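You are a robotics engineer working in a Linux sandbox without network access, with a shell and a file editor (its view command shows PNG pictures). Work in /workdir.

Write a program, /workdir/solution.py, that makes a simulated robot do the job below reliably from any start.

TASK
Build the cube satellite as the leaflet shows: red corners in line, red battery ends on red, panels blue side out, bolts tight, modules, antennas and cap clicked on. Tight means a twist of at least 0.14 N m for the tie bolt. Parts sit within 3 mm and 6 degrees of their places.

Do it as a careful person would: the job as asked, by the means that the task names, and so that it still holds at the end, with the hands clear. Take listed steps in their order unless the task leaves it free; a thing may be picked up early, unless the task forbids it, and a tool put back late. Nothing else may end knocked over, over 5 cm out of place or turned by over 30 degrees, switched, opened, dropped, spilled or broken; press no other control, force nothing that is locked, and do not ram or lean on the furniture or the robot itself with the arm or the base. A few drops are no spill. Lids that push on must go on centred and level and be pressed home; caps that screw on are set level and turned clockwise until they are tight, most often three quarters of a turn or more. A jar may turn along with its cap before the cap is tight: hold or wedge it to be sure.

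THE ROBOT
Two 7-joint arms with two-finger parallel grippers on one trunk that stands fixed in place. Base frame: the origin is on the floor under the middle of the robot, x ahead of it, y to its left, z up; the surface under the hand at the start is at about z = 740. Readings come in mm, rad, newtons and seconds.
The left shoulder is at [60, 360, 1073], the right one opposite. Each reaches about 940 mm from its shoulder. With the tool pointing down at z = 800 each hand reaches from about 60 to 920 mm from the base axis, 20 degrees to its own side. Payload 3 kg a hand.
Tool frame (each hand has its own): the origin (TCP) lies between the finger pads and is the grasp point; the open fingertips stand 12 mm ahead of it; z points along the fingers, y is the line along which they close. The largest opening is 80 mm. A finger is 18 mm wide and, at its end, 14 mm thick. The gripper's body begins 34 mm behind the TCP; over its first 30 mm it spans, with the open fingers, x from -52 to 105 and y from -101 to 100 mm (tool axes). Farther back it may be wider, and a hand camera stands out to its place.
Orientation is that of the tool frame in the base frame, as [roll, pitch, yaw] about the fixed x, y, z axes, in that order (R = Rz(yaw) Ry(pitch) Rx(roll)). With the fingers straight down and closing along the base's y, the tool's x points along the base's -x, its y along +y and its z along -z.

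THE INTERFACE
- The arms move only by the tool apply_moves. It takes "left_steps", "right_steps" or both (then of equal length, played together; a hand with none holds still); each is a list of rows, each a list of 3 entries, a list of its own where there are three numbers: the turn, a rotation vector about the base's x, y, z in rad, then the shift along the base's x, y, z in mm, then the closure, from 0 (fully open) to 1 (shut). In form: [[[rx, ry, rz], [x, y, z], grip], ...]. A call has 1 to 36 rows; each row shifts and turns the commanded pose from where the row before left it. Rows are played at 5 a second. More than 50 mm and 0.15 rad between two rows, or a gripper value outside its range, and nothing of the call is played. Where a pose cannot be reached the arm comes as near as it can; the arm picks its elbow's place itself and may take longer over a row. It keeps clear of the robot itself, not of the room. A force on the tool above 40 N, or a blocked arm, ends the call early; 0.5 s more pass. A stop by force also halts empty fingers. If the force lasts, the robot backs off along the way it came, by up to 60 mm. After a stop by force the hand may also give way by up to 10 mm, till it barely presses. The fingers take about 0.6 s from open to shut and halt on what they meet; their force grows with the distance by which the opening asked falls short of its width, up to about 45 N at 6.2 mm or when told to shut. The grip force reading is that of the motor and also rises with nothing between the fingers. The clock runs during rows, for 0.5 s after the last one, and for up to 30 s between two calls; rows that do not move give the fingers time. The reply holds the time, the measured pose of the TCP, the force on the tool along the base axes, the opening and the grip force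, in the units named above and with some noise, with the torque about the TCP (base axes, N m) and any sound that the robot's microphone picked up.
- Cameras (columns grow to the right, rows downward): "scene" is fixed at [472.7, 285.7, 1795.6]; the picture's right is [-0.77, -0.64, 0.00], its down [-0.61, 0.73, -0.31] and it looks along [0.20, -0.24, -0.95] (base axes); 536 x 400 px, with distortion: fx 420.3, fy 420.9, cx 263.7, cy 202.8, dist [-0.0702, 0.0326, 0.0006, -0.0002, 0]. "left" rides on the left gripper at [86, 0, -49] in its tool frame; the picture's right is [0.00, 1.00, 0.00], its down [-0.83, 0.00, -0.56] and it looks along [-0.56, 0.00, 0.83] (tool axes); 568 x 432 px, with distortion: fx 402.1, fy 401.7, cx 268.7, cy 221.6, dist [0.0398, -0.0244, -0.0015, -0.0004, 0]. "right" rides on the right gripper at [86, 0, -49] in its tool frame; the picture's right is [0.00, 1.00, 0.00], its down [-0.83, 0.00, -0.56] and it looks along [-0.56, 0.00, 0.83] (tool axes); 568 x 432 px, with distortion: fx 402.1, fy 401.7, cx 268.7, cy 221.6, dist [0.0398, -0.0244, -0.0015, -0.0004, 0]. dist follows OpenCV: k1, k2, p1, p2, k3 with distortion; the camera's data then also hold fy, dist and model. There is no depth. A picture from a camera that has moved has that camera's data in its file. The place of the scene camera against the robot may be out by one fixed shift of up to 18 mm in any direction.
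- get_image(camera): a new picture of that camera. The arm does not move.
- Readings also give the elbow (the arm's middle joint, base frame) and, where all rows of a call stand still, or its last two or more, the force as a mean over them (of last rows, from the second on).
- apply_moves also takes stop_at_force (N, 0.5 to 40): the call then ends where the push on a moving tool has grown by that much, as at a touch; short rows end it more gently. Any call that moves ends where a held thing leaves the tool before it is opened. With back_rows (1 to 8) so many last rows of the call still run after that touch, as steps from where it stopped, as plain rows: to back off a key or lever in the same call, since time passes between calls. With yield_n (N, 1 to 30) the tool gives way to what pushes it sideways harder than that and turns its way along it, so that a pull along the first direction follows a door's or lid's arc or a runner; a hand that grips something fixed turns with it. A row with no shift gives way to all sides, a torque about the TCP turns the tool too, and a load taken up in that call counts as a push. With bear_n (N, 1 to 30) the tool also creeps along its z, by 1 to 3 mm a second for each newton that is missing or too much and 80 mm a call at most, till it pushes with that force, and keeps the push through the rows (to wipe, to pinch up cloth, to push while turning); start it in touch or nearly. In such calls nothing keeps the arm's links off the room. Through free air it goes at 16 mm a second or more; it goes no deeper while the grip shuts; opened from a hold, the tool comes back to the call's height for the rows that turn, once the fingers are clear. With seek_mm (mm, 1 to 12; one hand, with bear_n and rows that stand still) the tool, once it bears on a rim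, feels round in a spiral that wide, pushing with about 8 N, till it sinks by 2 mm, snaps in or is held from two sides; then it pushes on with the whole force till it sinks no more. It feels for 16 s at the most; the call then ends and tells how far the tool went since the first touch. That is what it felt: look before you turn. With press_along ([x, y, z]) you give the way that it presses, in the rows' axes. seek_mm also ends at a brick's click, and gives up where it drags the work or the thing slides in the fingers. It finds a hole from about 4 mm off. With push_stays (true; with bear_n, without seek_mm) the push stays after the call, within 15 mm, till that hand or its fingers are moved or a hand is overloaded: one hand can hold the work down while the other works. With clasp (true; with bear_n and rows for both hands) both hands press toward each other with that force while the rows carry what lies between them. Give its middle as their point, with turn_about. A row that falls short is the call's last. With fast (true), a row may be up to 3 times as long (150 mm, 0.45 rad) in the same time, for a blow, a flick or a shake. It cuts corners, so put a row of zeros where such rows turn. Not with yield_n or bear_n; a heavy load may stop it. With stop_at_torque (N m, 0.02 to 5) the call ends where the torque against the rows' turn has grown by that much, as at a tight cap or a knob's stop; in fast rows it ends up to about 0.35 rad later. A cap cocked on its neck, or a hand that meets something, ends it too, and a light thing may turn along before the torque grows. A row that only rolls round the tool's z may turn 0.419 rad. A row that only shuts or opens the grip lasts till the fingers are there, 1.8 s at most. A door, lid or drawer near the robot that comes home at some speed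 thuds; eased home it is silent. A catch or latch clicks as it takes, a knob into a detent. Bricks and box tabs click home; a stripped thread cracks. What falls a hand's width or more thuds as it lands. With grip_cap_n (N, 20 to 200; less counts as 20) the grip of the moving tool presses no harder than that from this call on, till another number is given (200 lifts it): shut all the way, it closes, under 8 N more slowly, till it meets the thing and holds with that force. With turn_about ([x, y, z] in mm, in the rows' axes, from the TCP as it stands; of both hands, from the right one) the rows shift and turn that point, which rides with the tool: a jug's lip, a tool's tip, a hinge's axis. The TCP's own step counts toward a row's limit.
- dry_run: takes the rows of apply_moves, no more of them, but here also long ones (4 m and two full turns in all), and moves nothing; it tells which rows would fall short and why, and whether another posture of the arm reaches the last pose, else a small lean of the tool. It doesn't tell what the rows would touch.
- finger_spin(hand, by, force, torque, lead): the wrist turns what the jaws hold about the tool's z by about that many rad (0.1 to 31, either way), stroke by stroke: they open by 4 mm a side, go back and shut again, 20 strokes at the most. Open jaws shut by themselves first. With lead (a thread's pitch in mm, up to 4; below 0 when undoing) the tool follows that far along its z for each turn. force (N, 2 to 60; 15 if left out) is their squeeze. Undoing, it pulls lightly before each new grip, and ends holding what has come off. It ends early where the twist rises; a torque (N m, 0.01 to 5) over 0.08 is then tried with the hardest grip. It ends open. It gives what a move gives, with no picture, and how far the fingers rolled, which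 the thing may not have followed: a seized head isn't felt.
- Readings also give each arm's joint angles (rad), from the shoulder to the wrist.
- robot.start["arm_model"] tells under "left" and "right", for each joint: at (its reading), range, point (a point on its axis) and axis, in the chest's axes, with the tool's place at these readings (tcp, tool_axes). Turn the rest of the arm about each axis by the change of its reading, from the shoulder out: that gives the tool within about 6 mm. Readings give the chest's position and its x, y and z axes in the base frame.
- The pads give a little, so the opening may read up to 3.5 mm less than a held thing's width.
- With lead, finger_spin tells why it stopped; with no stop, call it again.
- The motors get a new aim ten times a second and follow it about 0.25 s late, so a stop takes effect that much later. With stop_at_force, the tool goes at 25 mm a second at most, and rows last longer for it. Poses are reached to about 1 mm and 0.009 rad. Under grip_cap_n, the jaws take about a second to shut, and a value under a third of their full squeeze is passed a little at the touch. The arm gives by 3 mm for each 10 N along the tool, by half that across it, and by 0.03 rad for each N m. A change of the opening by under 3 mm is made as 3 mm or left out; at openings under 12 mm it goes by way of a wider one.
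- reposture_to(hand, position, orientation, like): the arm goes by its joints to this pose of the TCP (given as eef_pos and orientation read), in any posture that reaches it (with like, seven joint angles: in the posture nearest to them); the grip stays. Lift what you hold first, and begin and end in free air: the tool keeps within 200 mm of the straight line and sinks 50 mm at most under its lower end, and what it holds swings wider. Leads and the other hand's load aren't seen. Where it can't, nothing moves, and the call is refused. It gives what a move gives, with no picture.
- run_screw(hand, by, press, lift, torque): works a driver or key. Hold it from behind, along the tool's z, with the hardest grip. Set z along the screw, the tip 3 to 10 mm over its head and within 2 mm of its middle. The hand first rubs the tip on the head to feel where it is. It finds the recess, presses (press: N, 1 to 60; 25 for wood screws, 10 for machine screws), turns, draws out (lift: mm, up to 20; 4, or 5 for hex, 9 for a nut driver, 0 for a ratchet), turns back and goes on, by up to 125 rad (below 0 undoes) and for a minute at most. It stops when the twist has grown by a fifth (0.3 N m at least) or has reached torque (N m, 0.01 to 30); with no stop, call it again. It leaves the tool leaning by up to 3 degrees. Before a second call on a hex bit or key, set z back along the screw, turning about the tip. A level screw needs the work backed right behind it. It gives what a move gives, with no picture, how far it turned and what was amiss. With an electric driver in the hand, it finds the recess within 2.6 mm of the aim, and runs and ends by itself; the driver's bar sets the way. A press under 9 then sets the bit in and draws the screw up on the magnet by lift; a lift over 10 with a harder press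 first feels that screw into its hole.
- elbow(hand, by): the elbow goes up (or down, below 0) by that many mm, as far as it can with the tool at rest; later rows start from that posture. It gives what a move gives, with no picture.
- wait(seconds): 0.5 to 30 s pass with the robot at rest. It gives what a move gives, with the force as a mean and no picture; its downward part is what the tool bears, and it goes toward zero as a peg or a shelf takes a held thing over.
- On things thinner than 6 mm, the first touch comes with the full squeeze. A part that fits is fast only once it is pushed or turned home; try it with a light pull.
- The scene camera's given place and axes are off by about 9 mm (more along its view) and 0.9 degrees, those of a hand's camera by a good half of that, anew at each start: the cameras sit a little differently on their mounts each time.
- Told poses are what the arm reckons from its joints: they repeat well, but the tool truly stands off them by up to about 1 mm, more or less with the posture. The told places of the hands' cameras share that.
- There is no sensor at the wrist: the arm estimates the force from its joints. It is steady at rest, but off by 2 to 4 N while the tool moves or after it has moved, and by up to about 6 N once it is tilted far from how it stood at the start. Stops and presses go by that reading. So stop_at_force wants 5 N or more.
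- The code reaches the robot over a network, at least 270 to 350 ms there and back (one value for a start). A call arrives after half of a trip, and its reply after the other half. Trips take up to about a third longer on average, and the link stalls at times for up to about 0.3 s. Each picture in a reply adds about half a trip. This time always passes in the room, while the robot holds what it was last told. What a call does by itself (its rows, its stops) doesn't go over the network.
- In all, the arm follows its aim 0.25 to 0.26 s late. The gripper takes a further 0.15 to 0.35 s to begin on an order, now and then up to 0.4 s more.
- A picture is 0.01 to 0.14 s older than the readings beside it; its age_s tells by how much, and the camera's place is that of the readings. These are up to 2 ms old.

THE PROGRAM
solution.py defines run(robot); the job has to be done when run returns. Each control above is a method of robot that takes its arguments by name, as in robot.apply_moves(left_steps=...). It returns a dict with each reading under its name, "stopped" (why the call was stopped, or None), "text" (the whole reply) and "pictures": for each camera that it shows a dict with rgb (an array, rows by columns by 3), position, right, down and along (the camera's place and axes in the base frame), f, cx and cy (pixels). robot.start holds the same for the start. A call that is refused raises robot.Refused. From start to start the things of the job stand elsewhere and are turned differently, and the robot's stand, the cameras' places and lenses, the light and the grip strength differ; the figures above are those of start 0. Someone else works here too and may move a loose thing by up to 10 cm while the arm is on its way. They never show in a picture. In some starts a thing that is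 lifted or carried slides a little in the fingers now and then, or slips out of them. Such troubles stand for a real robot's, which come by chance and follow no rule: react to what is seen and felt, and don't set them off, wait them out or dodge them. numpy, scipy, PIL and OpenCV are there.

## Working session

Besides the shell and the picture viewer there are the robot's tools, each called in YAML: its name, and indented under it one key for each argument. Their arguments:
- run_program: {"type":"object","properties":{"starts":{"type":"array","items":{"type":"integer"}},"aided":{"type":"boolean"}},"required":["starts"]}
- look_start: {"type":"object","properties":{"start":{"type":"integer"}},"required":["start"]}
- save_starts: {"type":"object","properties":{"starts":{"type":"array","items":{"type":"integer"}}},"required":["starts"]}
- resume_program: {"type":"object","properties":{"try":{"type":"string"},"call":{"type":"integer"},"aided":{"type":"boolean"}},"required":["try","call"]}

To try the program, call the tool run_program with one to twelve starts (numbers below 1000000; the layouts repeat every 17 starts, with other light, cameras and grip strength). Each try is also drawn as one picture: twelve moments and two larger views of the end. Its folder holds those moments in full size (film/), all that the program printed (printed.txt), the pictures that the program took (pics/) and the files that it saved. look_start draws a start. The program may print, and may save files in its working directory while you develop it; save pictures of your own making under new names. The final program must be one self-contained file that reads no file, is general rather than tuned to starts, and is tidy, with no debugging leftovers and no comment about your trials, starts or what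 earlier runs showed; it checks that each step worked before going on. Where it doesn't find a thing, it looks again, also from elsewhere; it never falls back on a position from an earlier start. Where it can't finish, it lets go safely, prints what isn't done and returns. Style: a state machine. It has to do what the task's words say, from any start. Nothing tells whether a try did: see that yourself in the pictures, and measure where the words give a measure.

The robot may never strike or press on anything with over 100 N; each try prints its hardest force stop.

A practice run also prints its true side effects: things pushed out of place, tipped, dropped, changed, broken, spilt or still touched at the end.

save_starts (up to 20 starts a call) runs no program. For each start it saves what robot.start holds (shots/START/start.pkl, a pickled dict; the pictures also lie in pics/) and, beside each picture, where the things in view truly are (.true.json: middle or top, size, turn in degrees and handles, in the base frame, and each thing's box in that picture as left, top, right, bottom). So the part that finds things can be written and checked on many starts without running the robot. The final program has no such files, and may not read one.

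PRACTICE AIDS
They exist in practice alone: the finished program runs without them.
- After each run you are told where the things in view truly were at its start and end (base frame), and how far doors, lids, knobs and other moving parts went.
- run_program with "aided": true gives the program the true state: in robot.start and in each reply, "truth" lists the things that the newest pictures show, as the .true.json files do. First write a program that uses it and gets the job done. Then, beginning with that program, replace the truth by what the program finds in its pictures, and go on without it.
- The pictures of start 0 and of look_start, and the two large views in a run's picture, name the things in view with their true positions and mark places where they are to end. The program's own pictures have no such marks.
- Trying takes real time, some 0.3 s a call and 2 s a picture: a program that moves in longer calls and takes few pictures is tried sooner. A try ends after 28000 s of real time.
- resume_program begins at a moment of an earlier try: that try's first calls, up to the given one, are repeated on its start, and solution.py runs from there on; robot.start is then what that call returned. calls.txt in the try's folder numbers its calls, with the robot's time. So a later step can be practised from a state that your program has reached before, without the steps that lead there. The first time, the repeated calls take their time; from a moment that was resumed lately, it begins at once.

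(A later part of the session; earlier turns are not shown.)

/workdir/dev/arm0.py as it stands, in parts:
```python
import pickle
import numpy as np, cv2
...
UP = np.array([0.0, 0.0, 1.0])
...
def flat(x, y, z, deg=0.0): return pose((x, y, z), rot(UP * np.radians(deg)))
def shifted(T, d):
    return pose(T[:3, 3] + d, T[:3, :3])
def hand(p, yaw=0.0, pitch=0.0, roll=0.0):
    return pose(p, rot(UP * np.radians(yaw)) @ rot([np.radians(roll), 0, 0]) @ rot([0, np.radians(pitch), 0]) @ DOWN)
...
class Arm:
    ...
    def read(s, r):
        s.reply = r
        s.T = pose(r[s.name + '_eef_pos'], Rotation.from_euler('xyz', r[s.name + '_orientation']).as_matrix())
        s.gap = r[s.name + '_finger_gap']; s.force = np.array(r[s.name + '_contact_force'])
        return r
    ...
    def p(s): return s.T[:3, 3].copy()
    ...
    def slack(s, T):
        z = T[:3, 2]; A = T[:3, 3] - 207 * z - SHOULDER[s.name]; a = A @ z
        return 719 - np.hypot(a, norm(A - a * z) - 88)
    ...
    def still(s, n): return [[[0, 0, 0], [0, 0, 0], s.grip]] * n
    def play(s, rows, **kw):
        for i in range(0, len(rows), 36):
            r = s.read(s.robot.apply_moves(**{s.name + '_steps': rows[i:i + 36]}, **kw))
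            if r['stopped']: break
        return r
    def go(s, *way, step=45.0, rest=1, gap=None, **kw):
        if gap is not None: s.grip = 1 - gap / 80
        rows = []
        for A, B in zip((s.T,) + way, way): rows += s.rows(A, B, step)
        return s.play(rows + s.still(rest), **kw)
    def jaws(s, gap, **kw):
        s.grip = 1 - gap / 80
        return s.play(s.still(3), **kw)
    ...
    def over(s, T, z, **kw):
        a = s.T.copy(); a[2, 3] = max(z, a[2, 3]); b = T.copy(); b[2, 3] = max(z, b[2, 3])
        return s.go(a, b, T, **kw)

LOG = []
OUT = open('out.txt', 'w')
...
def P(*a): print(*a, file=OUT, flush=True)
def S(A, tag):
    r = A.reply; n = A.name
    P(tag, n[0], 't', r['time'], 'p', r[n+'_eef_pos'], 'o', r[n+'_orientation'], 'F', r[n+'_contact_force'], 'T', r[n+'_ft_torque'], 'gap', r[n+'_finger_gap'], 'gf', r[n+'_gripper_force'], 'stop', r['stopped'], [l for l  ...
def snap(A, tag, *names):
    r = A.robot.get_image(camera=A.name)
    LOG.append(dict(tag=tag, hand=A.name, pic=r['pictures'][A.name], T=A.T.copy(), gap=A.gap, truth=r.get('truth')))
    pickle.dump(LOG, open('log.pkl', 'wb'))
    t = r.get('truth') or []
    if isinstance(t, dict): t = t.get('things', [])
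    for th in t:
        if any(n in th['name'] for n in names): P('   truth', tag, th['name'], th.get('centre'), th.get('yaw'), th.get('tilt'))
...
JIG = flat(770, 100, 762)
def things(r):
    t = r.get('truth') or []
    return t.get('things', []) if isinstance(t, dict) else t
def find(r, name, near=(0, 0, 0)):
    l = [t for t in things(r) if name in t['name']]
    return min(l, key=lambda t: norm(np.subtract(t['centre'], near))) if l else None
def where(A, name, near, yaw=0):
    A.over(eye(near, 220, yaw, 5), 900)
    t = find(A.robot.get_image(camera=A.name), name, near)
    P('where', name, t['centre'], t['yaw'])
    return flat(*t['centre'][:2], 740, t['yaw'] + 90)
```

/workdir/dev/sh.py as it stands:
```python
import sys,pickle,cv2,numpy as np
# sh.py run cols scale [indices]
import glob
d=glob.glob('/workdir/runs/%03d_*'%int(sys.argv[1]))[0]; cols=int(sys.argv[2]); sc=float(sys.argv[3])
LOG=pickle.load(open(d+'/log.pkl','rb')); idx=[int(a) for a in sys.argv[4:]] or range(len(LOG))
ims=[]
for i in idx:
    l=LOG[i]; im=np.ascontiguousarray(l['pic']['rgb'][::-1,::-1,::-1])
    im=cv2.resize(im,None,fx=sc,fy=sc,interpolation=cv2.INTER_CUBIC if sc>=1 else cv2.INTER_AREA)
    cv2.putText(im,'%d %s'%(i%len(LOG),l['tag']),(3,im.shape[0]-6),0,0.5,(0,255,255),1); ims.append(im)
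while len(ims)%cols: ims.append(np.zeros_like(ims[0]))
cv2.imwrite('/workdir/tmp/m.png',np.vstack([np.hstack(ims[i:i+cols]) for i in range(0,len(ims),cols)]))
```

```bash
cd /workdir; cut -c1-420 runs/016_start3/out.txt; python3 dev/sh.py 16 4 0.8 3 5 6 7 8 9 10 11 12 13 14 15 16 17 18
```

```text
where yellow [619.0, 250.0, 757.0] -80.0
at l t 9.5 p [618.9, 250.1, 758.5] o [-3.136, -0.002, 1.745] F [-1.0, 0.1, -1.5] T [0.18, 0.06, -0.06] gap 29.7 gf 0.0 stop None []
shut l t 11.3 p [618.8, 250.1, 758.6] o [3.14, 0.002, 1.745] F [-0.8, 0.4, -1.0] T [0.15, -0.03, -0.14] gap 11.8 gf 22.5 stop None []
   truth held yellow yellow battery deck [619.0, 249.0, 826.0] -80.0 0
over l t 15.9 p [770.3, 100.3, 788.8] o [-3.136, -0.004, 1.571] F [1.4, -1.0, -2.8] T [0.3, 0.28, -0.07] gap 11.8 gf 21.8 stop None []
   truth over jig yellow battery deck [770.0, 100.0, 787.0] -90.0 0
down l t 18.5 p [770.5, 100.0, 780.6] o [3.14, 0.0, 1.571] F [-0.8, -0.4, 0.5] T [0.14, 0.08, -0.15] gap 11.8 gf 21.9 stop stopped in row 7 (left hand): the force on the tool changed by as much as was asked; the commanded pose now lies on the row's line, as far along as the tool got ["stopped in row 7 (left hand): the force on the tool changed by as much as was asked; the commanded pose now lies on the row's line, as
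   truth yellow placed yellow battery deck [770.0, 99.0, 779.0] -90.0 0
where green [643.0, 448.0, 757.0] -103.0
at l t 34.9 p [654.7, 445.4, 762.5] o [-3.138, 0.0, 1.346] F [-0.5, -0.1, -1.9] T [0.2, 0.16, -0.03] gap 32.8 gf 0.1 stop None []
shut l t 36.7 p [654.8, 445.5, 762.4] o [-3.138, 0.0, 1.346] F [-0.5, 0.4, -1.7] T [0.22, 0.22, -0.01] gap 19.9 gf 21.9 stop None []
   truth held green green computer deck [643.0, 447.0, 826.0] -103.0 0
over l t 42.1 p [782.2, 100.6, 820.8] o [3.138, 0.0, 1.562] F [0.5, 1.0, -3.3] T [0.13, 0.25, -0.11] gap 19.9 gf 22.3 stop None []
   truth over jig green computer deck [770.0, 101.0, 815.0] -90.0 0
down l t 44.8 p [782.4, 99.3, 812.5] o [-3.142, 0.0, 1.579] F [-0.3, 0.6, -0.6] T [0.11, 0.0, -0.15] gap 19.9 gf 22.2 stop stopped in row 7 (left hand): the force on the tool changed by as much as was asked; the commanded pose now lies on the row's line, as far along as the tool got ["stopped in row 7 (left hand): the force on the tool changed by as much as was asked; the commanded pose now lies on the row's line, as
   truth green placed green computer deck [770.0, 99.0, 807.0] -89.0 0
where orange [654.0, -171.0, 750.0] -62.0
above r t 57.6 p [653.4, -171.3, 799.7] o [3.14, 0.262, -2.651] F [1.9, 1.2, -0.4] T [0.04, 0.21, 0.01] gap 50.1 gf 0.0 stop None []
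at r t 60.2 p [654.5, -170.6, 758.5] o [3.14, 0.262, -2.651] F [-0.5, 1.9, 0.6] T [-0.07, -0.02, 0.03] gap 50.1 gf 0.1 stop None []
shut r t 62.0 p [654.5, -170.8, 758.4] o [3.14, 0.262, -2.651] F [-0.2, 2.1, 0.6] T [-0.07, 0.01, 0.03] gap 29.4 gf 21.5 stop None []
lift r t 63.6 p [654.1, -170.8, 818.4] o [3.14, 0.262, -2.651] F [-0.3, 1.5, -0.6] T [-0.03, -0.03, -0.02] gap 29.4 gf 22.2 stop None []
   truth held orange plug in module [653.0, -171.0, 811.0] -62.0 0
slack 20.030703646390748
over r t 67.2 p [743.7, 100.6, 822.9] o [-3.135, 0.258, 3.14] F [-0.7, 2.4, 0.7] T [-0.19, -0.08, -0.02] gap 29.4 gf 22.1 stop None []
   truth over socket orange plug in module [743.0, 100.0, 815.0] -91.0 0
down r t 69.7 p [743.9, 100.2, 816.3] o [3.14, 0.262, 3.136] F [0.5, 2.3, 2.2] T [-0.16, 0.2, -0.02] gap 29.4 gf 22.1 stop stopped in row 6 (right hand): the force on the tool changed by as much as was asked; the commanded pose now lies on the row's line, as far along as the tool got ["stopped in row 6 (right hand): the force on the tool changed by as much as was asked; the commanded pose now lies on the row's line, 
   truth touch orange plug in module [743.0, 100.0, 809.0] -91.0 0
seek r t 79.0 p [744.7, 100.4, 812.8] o [-3.142, 0.238, -3.124] F [0.9, 0.4, 3.5] T [-0.01, 0.18, 0.01] gap 29.4 gf 22.0 stop stopped in row 4 (right hand): it sank and bears again, or is held from two sides; the commanded pose is now the measured one ['the right tool went since the first touch: [0.4, 0.2, -3.2]', 'stopped in row 4 (right hand): it sank and bears again, or is held from two sides; the commanded pose i
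   truth pushed orange plug in module [744.0, 100.0, 805.0] -89.0 2
   truth left orange plug in module [744.0, 101.0, 805.0] -90.0 0
where blue [807.0, 290.0, 757.0] -111.0
at l t 93.9 p [817.7, 285.5, 763.4] o [3.138, 0.262, 2.773] F [0.4, -2.2, 1.1] T [0.31, 0.03, -0.02] gap 39.5 gf 0.0 stop None []
shut l t 95.7 p [817.4, 285.5, 763.2] o [3.138, 0.263, 2.773] F [-1.0, -1.6, 1.8] T [0.29, -0.1, -0.04] gap 35.8 gf 22.7 stop None []
   truth held blue blue radio deck [807.0, 289.0, 826.0] -111.0 0
over l t 100.3 p [782.9, 100.6, 849.5] o [3.14, 0.26, -3.14] F [1.5, 0.4, -3.2] T [0.18, 0.24, 0.02] gap 35.8 gf 21.8 stop None []
   truth over jig blue radio deck [771.0, 100.0, 843.0] -90.0 0
down l t 103.0 p [782.3, 99.4, 841.1] o [3.14, 0.262, -3.141] F [1.2, 1.0, 0.0] T [-0.13, 0.27, -0.08] gap 35.8 gf 22.0 stop stopped in row 8 (left hand): the force on the tool changed by as much as was asked; the commanded pose now lies on the row's line, as far along as the tool got ["stopped in row 8 (left hand): the force on the tool changed by as much as was asked; the commanded pose now lies on the row's line, 
   truth blue placed blue radio deck [771.0, 100.0, 835.0] -90.0 0
where purple [598.0, -179.0, 750.0] -87.0
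above r t 113.7 p [597.8, -178.5, 799.1] o [-3.14, 0.381, -3.089] F [0.7, 0.9, 2.2] T [0.08, 0.16, 0.08] gap 50.4 gf 0.0 stop None []
at r t 116.3 p [598.1, -179.4, 758.9] o [-3.14, 0.379, -3.091] F [-0.8, 0.5, 1.3] T [-0.05, -0.05, 0.07] gap 50.4 gf 0.1 stop None []
shut r t 118.3 p [598.1, -179.4, 758.8] o [-3.14, 0.379, -3.091] F [-0.9, 0.6, 1.2] T [-0.07, -0.05, 0.08] gap 29.4 gf 21.5 stop None []
lift r t 119.8 p [597.7, -179.3, 818.5] o [3.141, 0.384, -3.089] F [1.5, 2.8, 0.1] T [-0.04, 0.08, -0.25] gap 29.4 gf 22.0 stop None []
   truth held purple plug in module [598.0, -179.0, 810.0] -87.0 0
slack 38.42872086590114
over r t 123.5 p [744.6, 99.9, 851.3] o [-3.14, 0.382, -3.14] F [-1.0, 0.8, 0.6] T [-0.01, -0.19, 0.06] gap 29.4 gf 22.1 stop None []
   truth over socket purple plug in module [745.0, 100.0, 843.0] -90.0 0
down r t 126.4 p [743.8, 100.1, 841.7] o [-3.14, 0.382, -3.14] F [-1.6, 0.5, 3.0] T [0.11, -0.05, 0.02] gap 29.4 gf 22.3 stop stopped in row 8 (right hand): the force on the tool changed by as much as was asked; the commanded pose now lies on the row's line, as far along as the tool got ["stopped in row 8 (right hand): the force on the tool changed by as much as was asked; the commanded pose now lies on the row's lin
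   truth touch purple plug in module [744.0, 100.0, 834.0] -90.0 0
seek r t 144.2 p [741.1, 97.6, 842.3] o [3.126, 0.398, -3.134] F [9.3, 10.5, 5.3] T [-0.01, -0.16, -0.02] gap 29.4 gf 21.7 stop None ['the right tool went since the first touch: [-3.0, -2.7, 0.6]']
   truth pushed purple plug in module [741.0, 98.0, 834.0] -89.0 1
   truth left purple plug in module [740.0, 95.0, 835.0] -87.0 5
```

View /workdir/tmp/m.png

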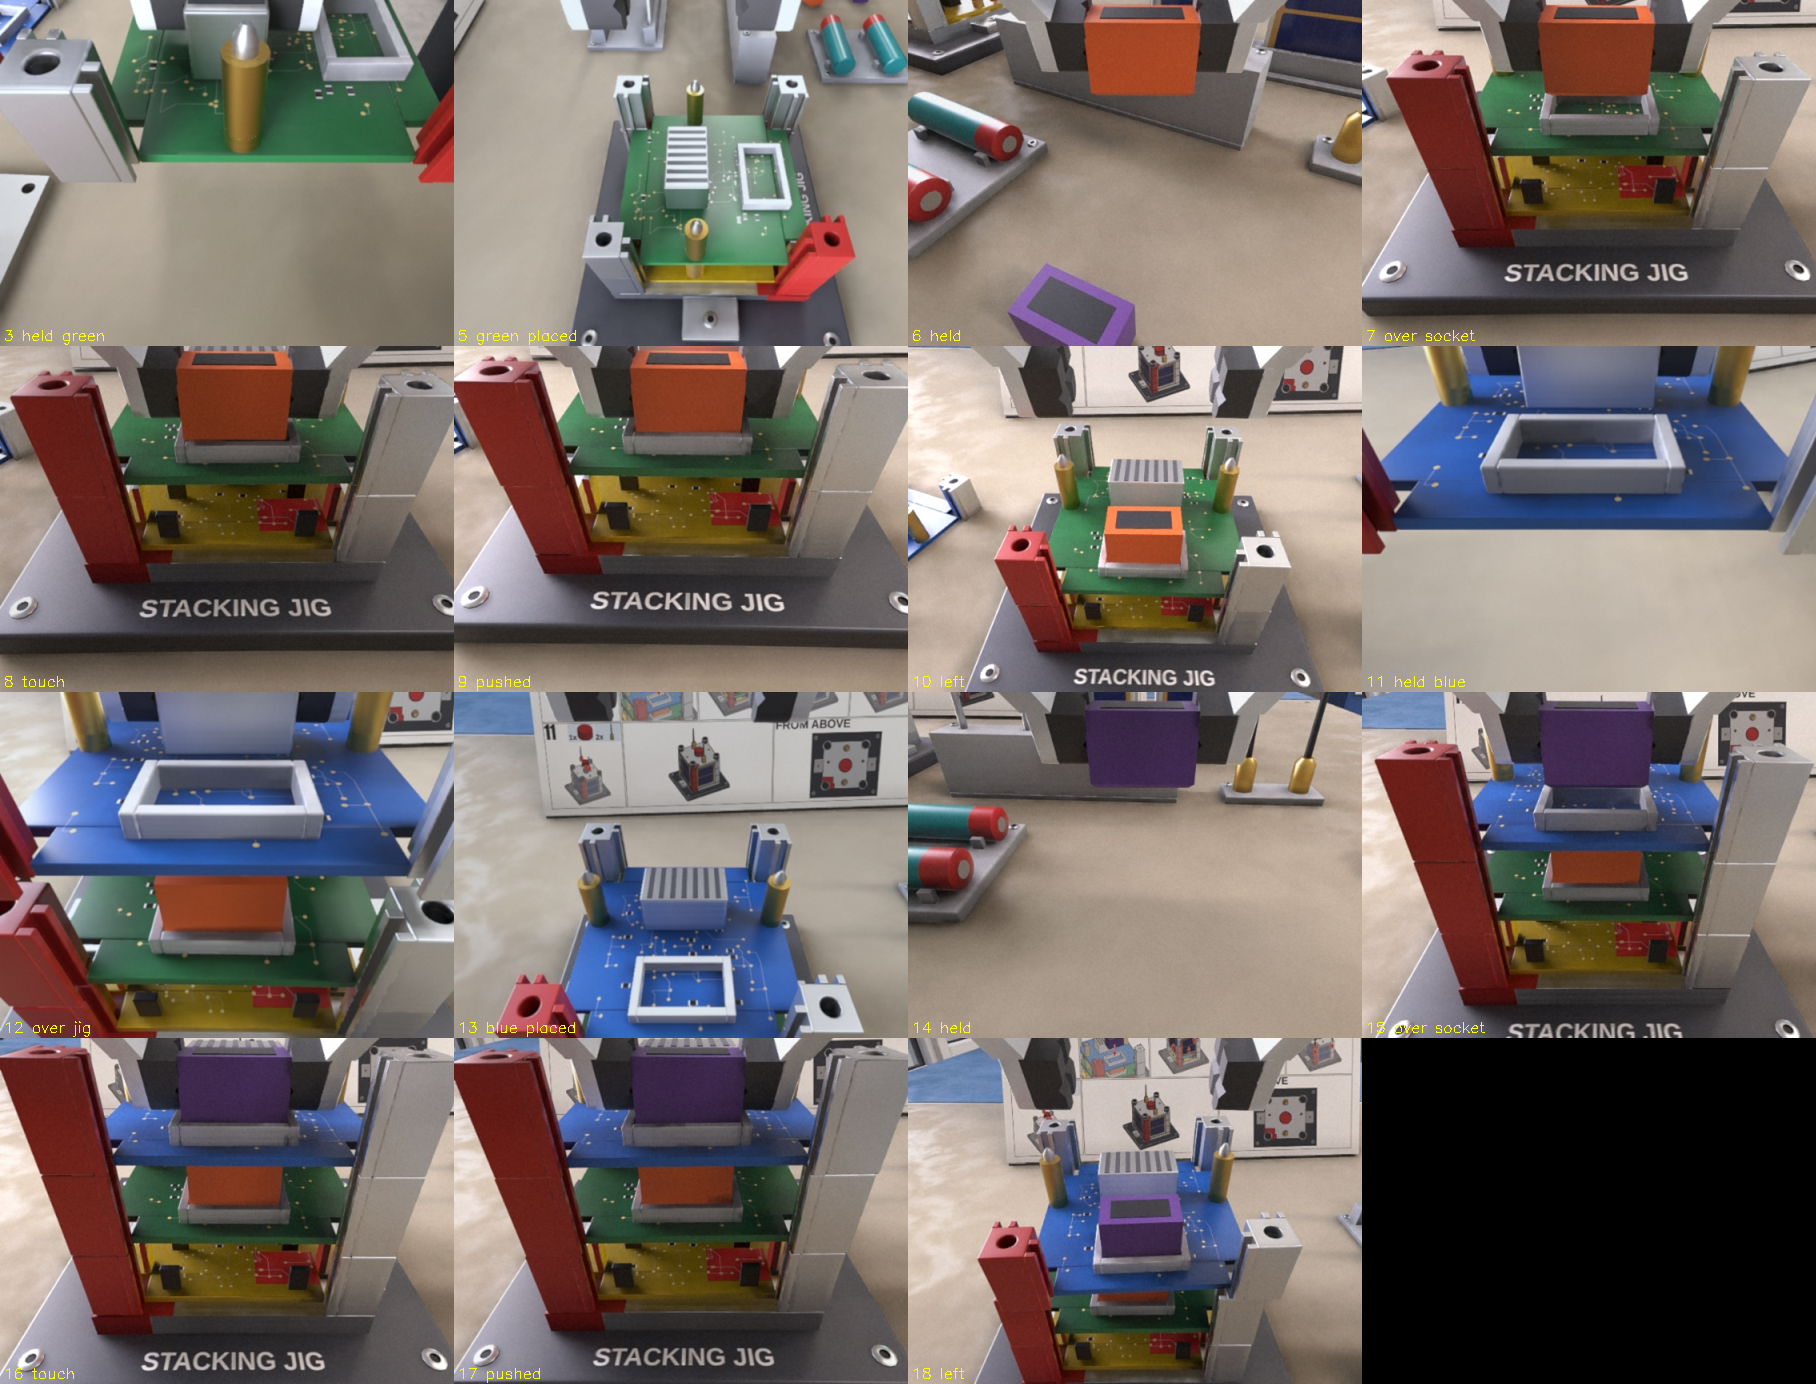

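```bash
cd /workdir; tail -12 runs/016_start3/calls.txt; sed -i 's/^import pickle$/import pickle, time/; s/    P(tag, n\[0\], .t., r\[.time.\],/    P(tag, n[0], "rt %.0f" % (time.time() - T00), "t", r["time"],/; s/^LOG = \[\]$/LOG = []; T00 = time.time()/; s/, .stop., r\[.stopped.\], \[l for l/, [l[:130] for l/' dev/arm0.py; grep -n "rt %" dev/arm0.py
cat > dev/x6.py <<'E'
def lowest(lean):
    a = np.radians(lean); return np.array([12 * np.sin(a) - 9 * np.cos(a), 0, -12 * np.cos(a) - 9 * np.sin(a)])
def panel(R, c, lean, D, tag):
    G = hand((-3.5 * np.sin(np.radians(lean)), 0, 41.5 - 12), 180, lean)
    Pn = flat(*c)
    P('slack', R.slack(Pn @ G), R.slack(shifted(D @ G, UP * 95)), R.slack(shifted(D @ G, UP * 30)))
    R.over(shifted(Pn @ G, UP * 40), 930, gap=80); S(R, 'above'); snap(R, 'above panel', 'panel')
    R.go(Pn @ G, step=12, stop_at_force=8); S(R, 'at')
    R.jaws(0); S(R, 'shut')
    R.go(shifted(R.T, UP * 60), step=15); S(R, 'lift'); snap(R, 'held ' + tag, 'panel')
    R.over(shifted(D @ G, UP * 92), 935); S(R, 'over'); snap(R, 'over slot ' + tag, 'panel')
    t = find(R.reply if things(R.reply) else R.robot.get_image(camera='right'), 'panel', R.p)
    for off in (0, 0.8, -0.8, 1.6, -1.6, 2.4, -2.4):
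        T = D @ flat(off, 0, 0) @ G
        R.go(shifted(T, UP * 88)); R.go(shifted(T, UP * 78), step=2, stop_at_force=5); S(R, 'try %g' % off)
        if not R.reply['stopped']: break
        if off == 0: snap(R, 'blocked', 'panel')
    else: return False
    snap(R, 'entered', 'panel')
    R.go(shifted(T, UP * 28), step=4, stop_at_force=7); S(R, 'down'); snap(R, 'down', 'panel')
    R.jaws(80); R.go(shifted(R.T, UP * 60)); S(R, 'up'); snap(R, 'left', 'panel', 'deck')
    return True
def run(robot):
    L = Arm(robot, 'left'); R = Arm(robot, 'right')
    R.jaws(42); R.go(shifted(R.T, UP * 30)); S(R, 'up')
    T = hand(np.array([744, 100, 850]) - lowest(12), 0, -12)
    R.go(T, gap=0, rest=4); S(R, 'over'); snap(R, 'to push', 'purple')
    R.go(shifted(T, -UP * 20), step=2, stop_at_force=28); S(R, 'push'); snap(R, 'pushed', 'purple', 'deck')
    R.go(shifted(R.T, UP * 60))
    if panel(R, (868, -124, 785.5), 20, JIG @ flat(-46.4, 0, 41.5), 'near'):
        panel(R, (870, -216, 785.5), 30, JIG @ flat(0, -46.4, 41.5, 90), 'right')
E
cat dev/arm0.py dev/x6.py > solution.py
```

```text
65 119.8 s apply_moves
66 120.1 s get_image
67 123.5 s apply_moves
68 123.8 s get_image
69 126.4 s apply_moves
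70 126.7 s get_image
71 144.2 s apply_moves
72 144.5 s get_image
73 147.3 s apply_moves
74 148.7 s apply_moves
75 148.9 s get_image
76 151.7 s apply_moves
78:    P(tag, n[0], "rt %.0f" % (time.time() - T00), "t", r["time"], 'p', r[n+'_eef_pos'], 'o', r[n+'_orientation'], 'F', r[n+'_contact_force'], 'T', r[n+'_ft_torque'], 'gap', r[n+'_finger_gap'], 'gf', r[n+'_gripper_force'], [l[:130] for l in r['text'].split('\n') if not l.startswith(('left_', 'right_', 'time', 'chest')) and 'joints allow' not in l])
```

resume_program:
  try: "runs/016_start3"
  call: 69
  aided: true

```text
start 3: the program ran to its end; ended at 197 s after 40 calls; force stops 0; side effects: none; picture: runs/017_start3/film.png
truly, at the start (base frame, mm): yellow battery deck middle [619.0, 250.0, 757.0], turned -80.0 degrees; green computer deck middle [643.0, 448.0, 757.0], turned -103.0 degrees; blue radio deck middle [807.0, 290.0, 757.0], turned -111.0 degrees; top plate middle [801.0, 467.0, 751.0], turned -106.0 degrees; battery cell middle [609.0, -70.0, 755.0], turned -90.0 degrees; battery cell middle [651.0, -69.0, 755.0], turned -92.0 degrees; solar panel middle [820.0, -124.0, 785.0], turned -90.0 degrees; solar panel middle [820.0, -216.0, 785.0], turned -90.0 degrees; solar panel middle [868.0, -124.0, 785.0], turned -90.0 degrees; solar panel middle [870.0, -216.0, 785.0], turned -90.0 degrees; orange plug in module middle [654.0, -171.0, 750.0], turned -62.0 degrees; purple plug in module middle [598.0, -179.0, 750.0], turned -87.0 degrees; tie bolt middle [730.0, -50.0, 800.0], turned -90.0 degrees; tie bolt middle [730.0, -94.0, 800.0], turned -90.0 degrees; tie bolt middle [730.0, -138.0, 800.0], turned -90.0 degrees; tie bolt middle [730.0, -182.0, 800.0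], turned -90.0 degrees
truly, at the end (base frame, mm): yellow battery deck middle [770.0, 99.0, 779.0], turned -90.0 degrees; green computer deck middle [770.0, 99.0, 807.0], turned -90.0 degrees; blue radio deck middle [770.0, 100.0, 835.0], turned -90.0 degrees; top plate middle [801.0, 467.0, 751.0], turned -106.0 degrees; battery cell middle [609.0, -70.0, 755.0], turned -90.0 degrees; battery cell middle [651.0, -69.0, 755.0], turned -92.0 degrees; solar panel middle [820.0, -124.0, 785.0], turned -90.0 degrees; solar panel middle [820.0, -216.0, 785.0], turned -90.0 degrees; solar panel middle [724.0, 99.0, 803.0], turned -90.0 degrees; solar panel middle [770.0, 53.0, 803.0], turned 0.0 degrees; orange plug in module middle [744.0, 99.0, 805.0], turned -89.0 degrees; purple plug in module middle [744.0, 99.0, 832.0], turned -89.0 degrees; tie bolt middle [730.0, -50.0, 800.0], turned -90.0 degrees; tie bolt middle [730.0, -94.0, 800.0], turned -90.0 degrees; tie bolt middle [730.0, -138.0, 800.0], turned -90.0 degrees; tie bolt middle [730.0, -182.0, 800.0], turned -90.0 degrees
```

```bash
cd /workdir; cut -c1-330 runs/017_start3/out.txt | grep -v "truth.*8[0-9][0-9].0, -[12].., *785"; python3 dev/sh.py 17 4 0.8
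```

```text
up r rt 225 t 129.3 p [744.2, 100.0, 871.4] o [3.135, 0.386, 3.14] F [0.4, 1.5, 3.0] T [-0.09, 0.19, -0.14] gap 42.6 gf 0.0 []
over r rt 226 t 131.3 p [750.3, 99.8, 864.1] o [3.142, 0.209, -3.14] F [1.1, 0.7, 2.2] T [0.05, 0.23, 0.04] gap 0.0 gf 16.4 []
   truth to push purple plug in module [744.0, 99.0, 833.0] -90.0 0
push r rt 239 t 134.9 p [751.1, 100.1, 855.9] o [3.14, 0.213, -3.14] F [-3.2, -5.9, 21.2] T [-0.01, 0.39, 0.14] gap 0.0 gf 16.2 ['heard: snap']
   truth pushed yellow battery deck [770.0, 100.0, 779.0] -90.0 0
   truth pushed green computer deck [771.0, 100.0, 807.0] -90.0 0
   truth pushed blue radio deck [771.0, 100.0, 835.0] -90.0 0
   truth pushed purple plug in module [745.0, 100.0, 832.0] -90.0 0
slack 23.17861967520355 53.803475967187865 53.19117801058792
above r rt 252 t 143.2 p [868.2, -123.2, 854.1] o [-3.136, -0.349, -0.002] F [0.9, 3.8, -1.3] T [-0.23, 0.1, -0.04] gap 79.8 gf 0.1 []
   truth above panel solar panel [820.0, -124.0, 785.0] -90.0 2
   truth above panel solar panel [820.0, -216.0, 785.0] -90.0 2
   truth above panel solar panel [868.0, -124.0, 785.0] -90.0 2
   truth above panel solar panel [870.0, -216.0, 785.0] -90.0 2
at r rt 256 t 146.2 p [867.1, -124.0, 815.8] o [3.138, -0.349, 0.002] F [2.3, 2.0, 0.7] T [-0.18, 0.22, -0.03] gap 79.8 gf 0.0 []
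shut r rt 258 t 148.0 p [867.1, -123.9, 815.1] o [3.138, -0.349, 0.0] F [1.3, 1.2, 1.6] T [0.07, 0.26, 0.01] gap 70.6 gf 21.5 []
lift r rt 259 t 149.8 p [867.0, -123.8, 875.1] o [3.138, -0.347, 0.0] F [-1.9, 2.0, 0.9] T [0.02, -0.07, -0.04] gap 70.6 gf 22.3 []
   truth held near solar panel [820.0, -124.0, 785.0] -90.0 2
   truth held near solar panel [820.0, -216.0, 785.0] -90.0 2
   truth held near solar panel [868.0, -124.0, 846.0] -90.0 2
   truth held near solar panel [870.0, -216.0, 785.0] -90.0 2
over r rt 265 t 153.0 p [722.3, 100.0, 925.0] o [3.14, -0.349, 0.0] F [-0.8, 0.3, 1.5] T [0.1, 0.05, 0.03] gap 70.6 gf 22.1 []
   truth over slot near solar panel [820.0, -124.0, 785.0] -90.0 2
   truth over slot near solar panel [820.0, -216.0, 785.0] -90.0 2
   truth over slot near solar panel [723.0, 100.0, 896.0] -90.0 2
   truth over slot near solar panel [870.0, -216.0, 785.0] -90.0 2
try 0 r rt 274 t 156.8 p [722.3, 99.5, 911.0] o [3.14, -0.349, 0.0] F [-0.3, 1.1, 0.8] T [-0.05, 0.02, 0.06] gap 70.6 gf 21.8 []
   truth entered solar panel [820.0, -124.0, 785.0] -90.0 2
   truth entered solar panel [820.0, -216.0, 785.0] -90.0 2
   truth entered solar panel [723.0, 99.0, 881.0] -90.0 2
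   truth entered solar panel [870.0, -216.0, 785.0] -90.0 2
down r rt 295 t 160.9 p [722.3, 100.0, 862.1] o [3.14, -0.347, 0.0] F [0.2, 3.1, 2.6] T [-0.22, 0.15, -0.09] gap 70.6 gf 21.9 []
   truth down solar panel [820.0, -124.0, 785.0] -90.0 2
   truth down solar panel [820.0, -216.0, 785.0] -90.0 2
   truth down solar panel [723.0, 100.0, 833.0] -90.0 2
   truth down solar panel [870.0, -216.0, 785.0] -90.0 2
up r rt 302 t 164.5 p [722.0, 99.9, 921.6] o [3.14, -0.345, 0.0] F [-0.7, 1.9, 1.2] T [-0.07, -0.13, -0.13] gap 80.1 gf 0.1 []
   truth left yellow battery deck [770.0, 99.0, 779.0] -90.0 0
   truth left green computer deck [770.0, 99.0, 807.0] -90.0 0
   truth left blue radio deck [770.0, 99.0, 835.0] -90.0 0
   truth left solar panel [820.0, -124.0, 785.0] -90.0 2
   truth left solar panel [820.0, -216.0, 785.0] -90.0 2
   truth left solar panel [724.0, 99.0, 803.0] -90.0 0
   truth left solar panel [870.0, -216.0, 785.0] -90.0 2
slack 65.00084774681386 30.886167710881523 29.587226767423317
above r rt 306 t 168.2 p [868.6, -216.6, 854.8] o [-3.138, -0.529, 0.003] F [0.3, 2.7, 0.3] T [-0.11, 0.07, 0.0] gap 80.1 gf 0.0 []
   truth above panel solar panel [820.0, -124.0, 785.0] -90.0 2
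   truth above panel solar panel [820.0, -216.0, 785.0] -90.0 2
   truth above panel solar panel [724.0, 99.0, 803.0] -90.0 0
   truth above panel solar panel [870.0, -216.0, 785.0] -90.0 2
at r rt 308 t 171.2 p [868.1, -215.7, 815.6] o [3.138, -0.526, -0.002] F [0.5, 1.4, 2.0] T [0.03, 0.12, -0.04] gap 80.1 gf 0.2 []
shut r rt 310 t 173.0 p [868.1, -215.8, 815.4] o [3.141, -0.52, -0.002] F [0.6, 2.1, 1.9] T [0.04, 0.19, -0.1] gap 70.6 gf 22.0 []
lift r rt 312 t 174.8 p [868.1, -215.7, 875.3] o [3.141, -0.52, -0.002] F [1.3, 2.2, 0.3] T [-0.05, 0.24, -0.25] gap 70.6 gf 21.8 []
   truth held right solar panel [820.0, -124.0, 785.0] -90.0 2
   truth held right solar panel [820.0, -216.0, 785.0] -90.0 2
   truth held right solar panel [724.0, 99.0, 803.0] -90.0 0
   truth held right solar panel [870.0, -216.0, 845.0] -90.0 2
over r rt 325 t 185.6 p [770.2, 53.6, 924.4] o [3.138, -0.529, 1.576] F [0.5, 2.9, 2.1] T [-0.16, 0.14, -0.01] gap 70.6 gf 22.2 []
   truth over slot right solar panel [820.0, -124.0, 785.0] -90.0 2
   truth over slot right solar panel [820.0, -216.0, 785.0] -90.0 2
   truth over slot right solar panel [724.0, 99.0, 803.0] -90.0 0
   truth over slot right solar panel [770.0, 55.0, 895.0] 0.0 1
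try 0 r rt 333 t 189.4 p [770.1, 51.4, 909.8] o [-3.133, -0.524, 1.562] F [0.1, 0.9, 0.5] T [0.12, 0.09, 0.04] gap 70.6 gf 21.3 []
   truth entered solar panel [820.0, -124.0, 785.0] -90.0 2
   truth entered solar panel [820.0, -216.0, 785.0] -90.0 2
   truth entered solar panel [724.0, 99.0, 803.0] -90.0 0
   truth entered solar panel [770.0, 53.0, 880.0] 0.0 2
down r rt 347 t 193.4 p [770.4, 51.5, 861.1] o [3.14, -0.525, 1.574] F [0.5, 1.9, 2.1] T [0.06, 0.1, 0.13] gap 70.6 gf 22.0 []
   truth down solar panel [820.0, -124.0, 785.0] -90.0 2
   truth down solar panel [820.0, -216.0, 785.0] -90.0 2
   truth down solar panel [724.0, 99.0, 803.0] -90.0 0
   truth down solar panel [771.0, 53.0, 831.0] 0.0 1
up r rt 363 t 196.8 p [769.9, 51.4, 921.3] o [3.14, -0.524, 1.574] F [0.3, 0.9, 1.1] T [0.02, 0.04, -0.09] gap 80.1 gf 0.0 []
   truth left yellow battery deck [770.0, 99.0, 779.0] -90.0 0
   truth left green computer deck [770.0, 99.0, 807.0] -90.0 0
   truth left blue radio deck [770.0, 100.0, 835.0] -90.0 0
   truth left solar panel [820.0, -124.0, 785.0] -90.0 2
   truth left solar panel [820.0, -216.0, 785.0] -90.0 2
   truth left solar panel [724.0, 99.0, 803.0] -90.0 0
   truth left solar panel [770.0, 53.0, 803.0] 0.0 0
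```

View /workdir/tmp/m.png

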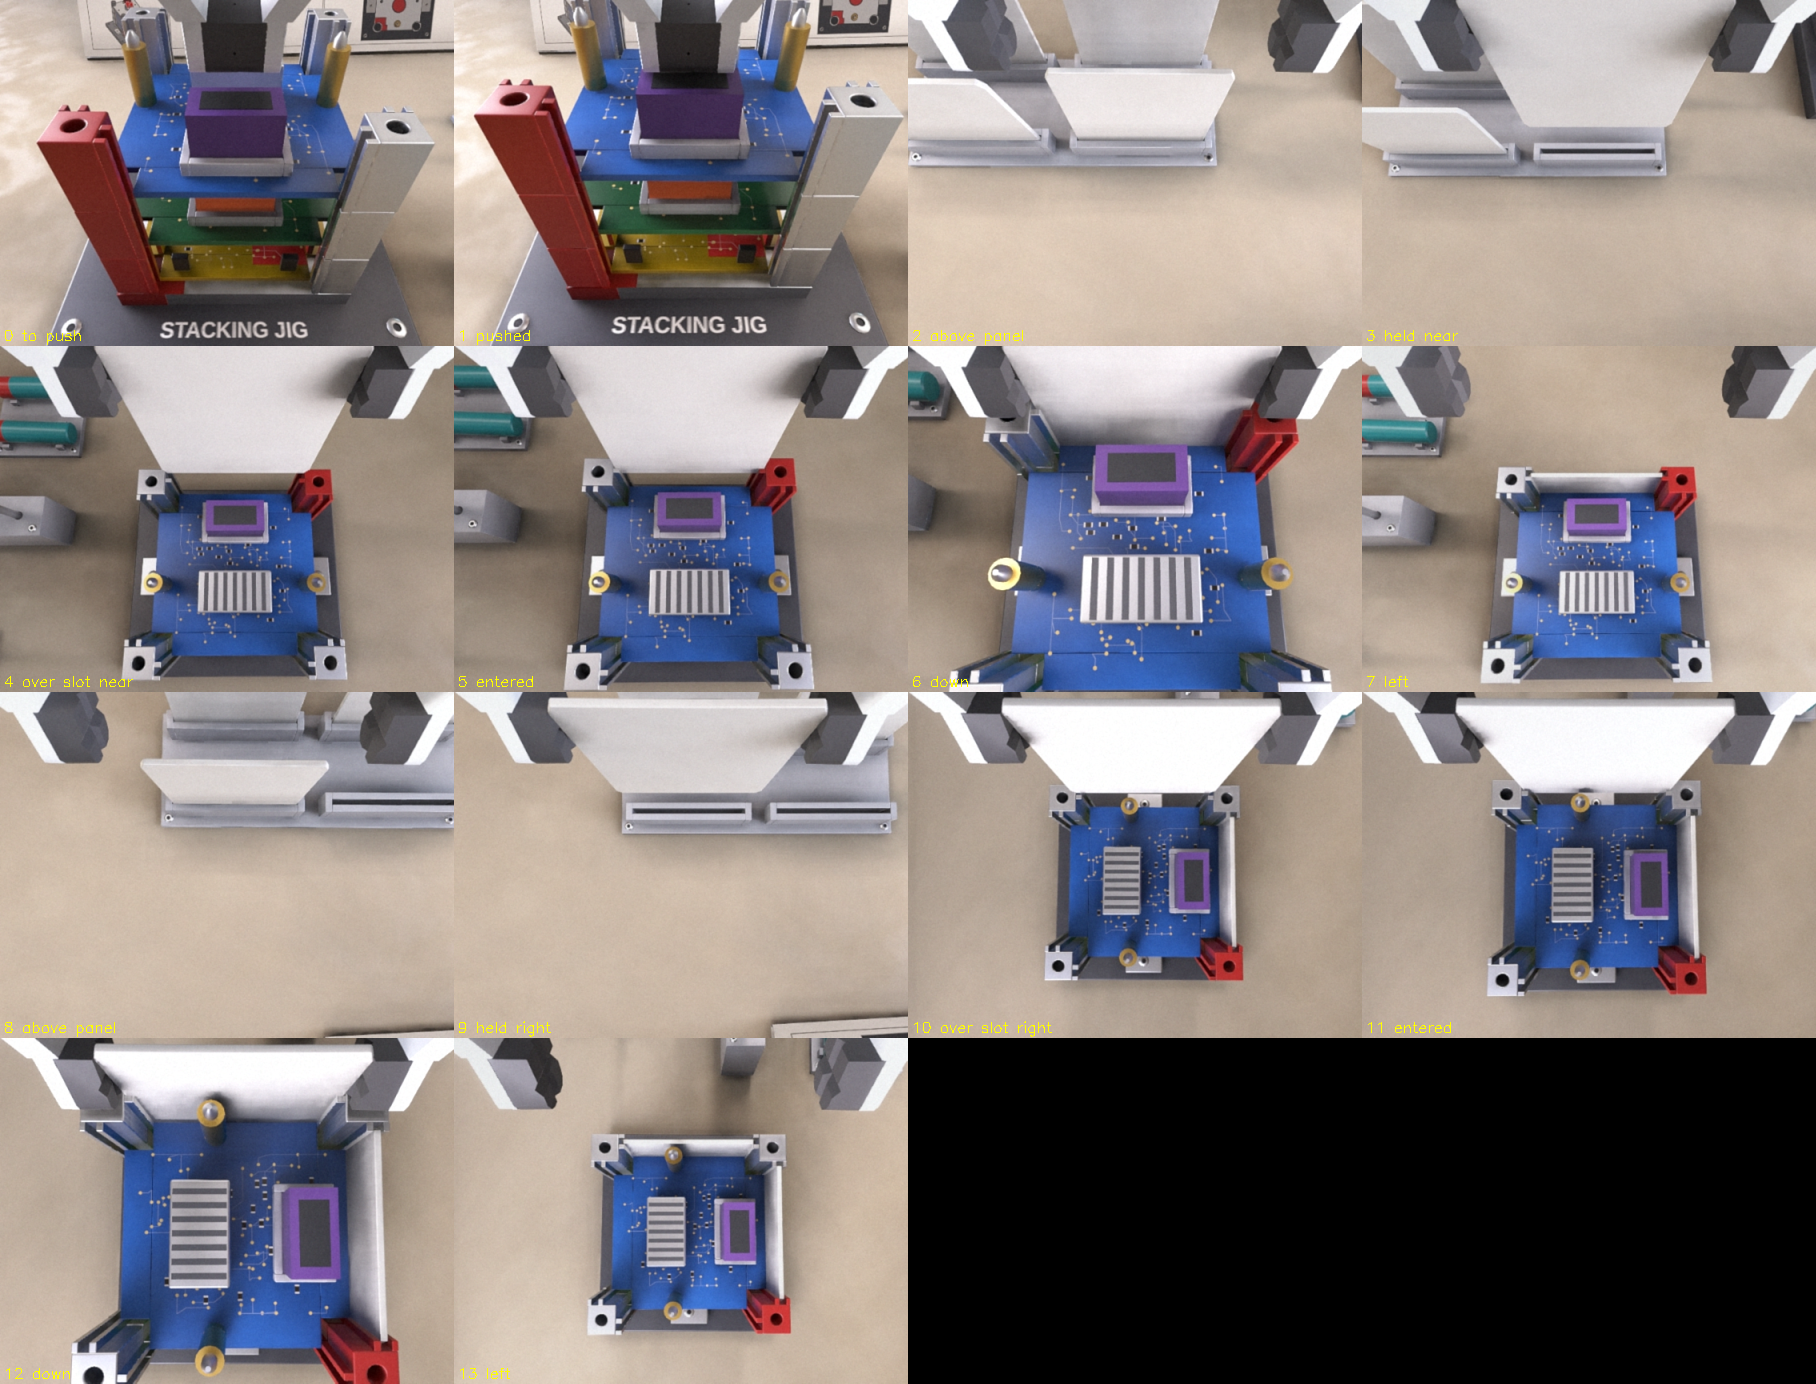

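```bash
cd /workdir; tail -3 runs/017_start3/calls.txt; python3 - <<'E'
s=open('dev/x6.py').read()
s=s[:s.index('def run')]
s+='''
def flip(R, c):
    G = hand((0, 0, 41.5 - 8), 180)
    Pn = flat(*c)
    R.over(shifted(Pn @ G, UP * 40), 930, gap=80)
    R.go(Pn @ G, step=12, stop_at_force=8); R.jaws(0); S(R, 'shut')
    R.go(shifted(R.T, UP * 25), step=15); snap(R, 'flip held', 'panel')
    T = Pn @ hand((0, 0, 41.5 - 8), 0)
    R.go(shifted(T, UP * 22)); S(R, 'turned'); snap(R, 'turned', 'panel')
    R.go(shifted(T, -UP * 2), step=3, stop_at_force=6); S(R, 'down')
    if R.p[2] > T[2, 3] + 5:
        R.play(R.still(4), bear_n=6, seek_mm=4); S(R, 'seek')
    R.jaws(80); R.go(shifted(R.T, UP * 50)); snap(R, 'flipped', 'panel')
def bolt(L, y, hole, lean):
    B = flat(730, y, 849.5)
    G = hand((0, 0, 5), -35, -lean)
    P('slack', L.slack(B @ G), L.slack(shifted(B @ G, UP * 110)))
    L.over(shifted(B @ G, UP * 30), 920, gap=30); snap(L, 'above bolt')
    L.go(B @ G, step=12, stop_at_force=8); L.jaws(0); S(L, 'shut')
    L.go(shifted(L.T, UP * 115), step=20); S(L, 'lift'); snap(L, 'held bolt')
    D = JIG @ flat(*hole, 90 + 105.5)
    L.go(shifted(D @ G, UP * 4)); S(L, 'over'); snap(L, 'over hole')
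    L.go(shifted(D @ G, -UP * 8), step=2, stop_at_force=5); S(L, 'enter')
    if L.reply['stopped']:
        L.play(L.still(4), bear_n=5, seek_mm=4, press_along=[0, 0, -1]); S(L, 'seek')
    L.go(shifted(L.T, -UP * 95), step=5, stop_at_force=7); S(L, 'down'); snap(L, 'bolt down')
    L.jaws(30); L.go(shifted(L.T, UP * 30)); snap(L, 'bolt left', 'bolt')
    t = find(L.robot.get_image(camera='left'), 'bolt', D[:3, 3])
    H = hand((*D[:2, 3], t['centre'][2] + 56 + 1), 0, -2.5)
    L.go(shifted(H, UP * 25)); L.go(H, step=10, stop_at_force=8); S(L, 'at head')
    for i in range(3):
        L.read(L.robot.finger_spin(hand='left', by=20, force=15, torque=0.2, lead=1.0)); S(L, 'spin'); P(L.reply['text'][-400:]); snap(L, 'spun', 'bolt')
        if L.reply['stopped']: break
    L.grip = 1 - L.gap / 80
    L.go(shifted(L.T, UP * 40))
def run(robot):
    L = Arm(robot, 'left'); R = Arm(robot, 'right')
    flip(R, (820, -216, 785.5))
    panel(R, (820, -216, 785.5), 32, JIG @ flat(46.4, 0, 41.5), 'far')
    flip(R, (820, -124, 785.5))
    panel(R, (820, -124, 785.5), 38, JIG @ flat(0, 46.4, 41.5, 90), 'left')
    R.over(hand((600, -250, 950)), 950)
    Y = where(L, 'top', (801, 467, 750))
    G = hand((0, 0, 19.5))
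    L.over(shifted(Y @ G, UP * 40), 880, gap=40)
    L.go(Y @ G, step=15, stop_at_force=8); L.jaws(0); S(L, 'shut')
    L.go(shifted(L.T, UP * 70), step=20); snap(L, 'held top', 'top')
    D = JIG @ flat(0, 0, 84)
    L.over(shifted(D @ G, UP * 9), 890); S(L, 'over'); snap(L, 'over jig', 'top')
    L.go(shifted(D @ G, -UP * 3), step=2, stop_at_force=6); S(L, 'down')
    L.jaws(40); L.go(shifted(L.T, UP * 80)); snap(L, 'top placed', 'top')
    bolt(L, -182, (43, -43), 20)
    bolt(L, -50, (-43, 43), 0)
'''
open('dev/x7.py','w').write(s)
E
cat dev/arm0.py dev/x7.py > solution.py
```

```text
107 195.4 s apply_moves
108 196.8 s apply_moves
109 197.1 s get_image
```

resume_program:
  try: "runs/017_start3"
  call: 109
  aided: true

```text
start 3: the program ran to its end; ended at 555 s after 114 calls; force stops 0; side effects: none; picture: runs/018_start3/film.png
truly, at the start (base frame, mm): yellow battery deck middle [619.0, 250.0, 757.0], turned -80.0 degrees; green computer deck middle [643.0, 448.0, 757.0], turned -103.0 degrees; blue radio deck middle [807.0, 290.0, 757.0], turned -111.0 degrees; top plate middle [801.0, 467.0, 751.0], turned -106.0 degrees; battery cell middle [609.0, -70.0, 755.0], turned -90.0 degrees; battery cell middle [651.0, -69.0, 755.0], turned -92.0 degrees; solar panel middle [820.0, -124.0, 785.0], turned -90.0 degrees; solar panel middle [820.0, -216.0, 785.0], turned -90.0 degrees; solar panel middle [868.0, -124.0, 785.0], turned -90.0 degrees; solar panel middle [870.0, -216.0, 785.0], turned -90.0 degrees; orange plug in module middle [654.0, -171.0, 750.0], turned -62.0 degrees; purple plug in module middle [598.0, -179.0, 750.0], turned -87.0 degrees; tie bolt middle [730.0, -50.0, 800.0], turned -90.0 degrees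; tie bolt middle [730.0, -94.0, 800.0], turned -90.0 degrees; tie bolt middle [730.0, -138.0, 800.0], turned -90.0 degrees; tie bolt middle [730.0, -182.0, 800.0], turned -90.0 degrees
truly, at the end (base frame, mm): yellow battery deck middle [770.0, 100.0, 779.0], turned -90.0 degrees; green computer deck middle [770.0, 100.0, 807.0], turned -90.0 degrees; blue radio deck middle [770.0, 100.0, 835.0], turned -90.0 degrees; top plate middle [772.0, 90.0, 863.0], turned -112.0 degrees; battery cell middle [609.0, -70.0, 755.0], turned -90.0 degrees; battery cell middle [651.0, -69.0, 755.0], turned -92.0 degrees; solar panel middle [723.0, 99.0, 803.0], turned -90.0 degrees; solar panel middle [770.0, 53.0, 803.0], turned 0.0 degrees; tie bolt middle [727.0, 143.0, 812.0], turned -91.0 degrees; tie bolt middle [730.0, -94.0, 800.0], turned -90.0 degrees; tie bolt middle [730.0, -138.0, 800.0], turned -91.0 degrees; tie bolt middle [730.0, -182.0, 800.0], turned -90.0 degrees; whip antenna middle [730.0, -245.0, 783.0], turned -90.0 degrees; whip antenna middle [730.0, -285.0, 783.0], turned -90.0 degrees; lens cap middle [641.0, -314.0, 748.0], turned -97.0 degrees; leaflet middle [1090.0, 53.0, 873.0], turned -87.0 degrees
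```

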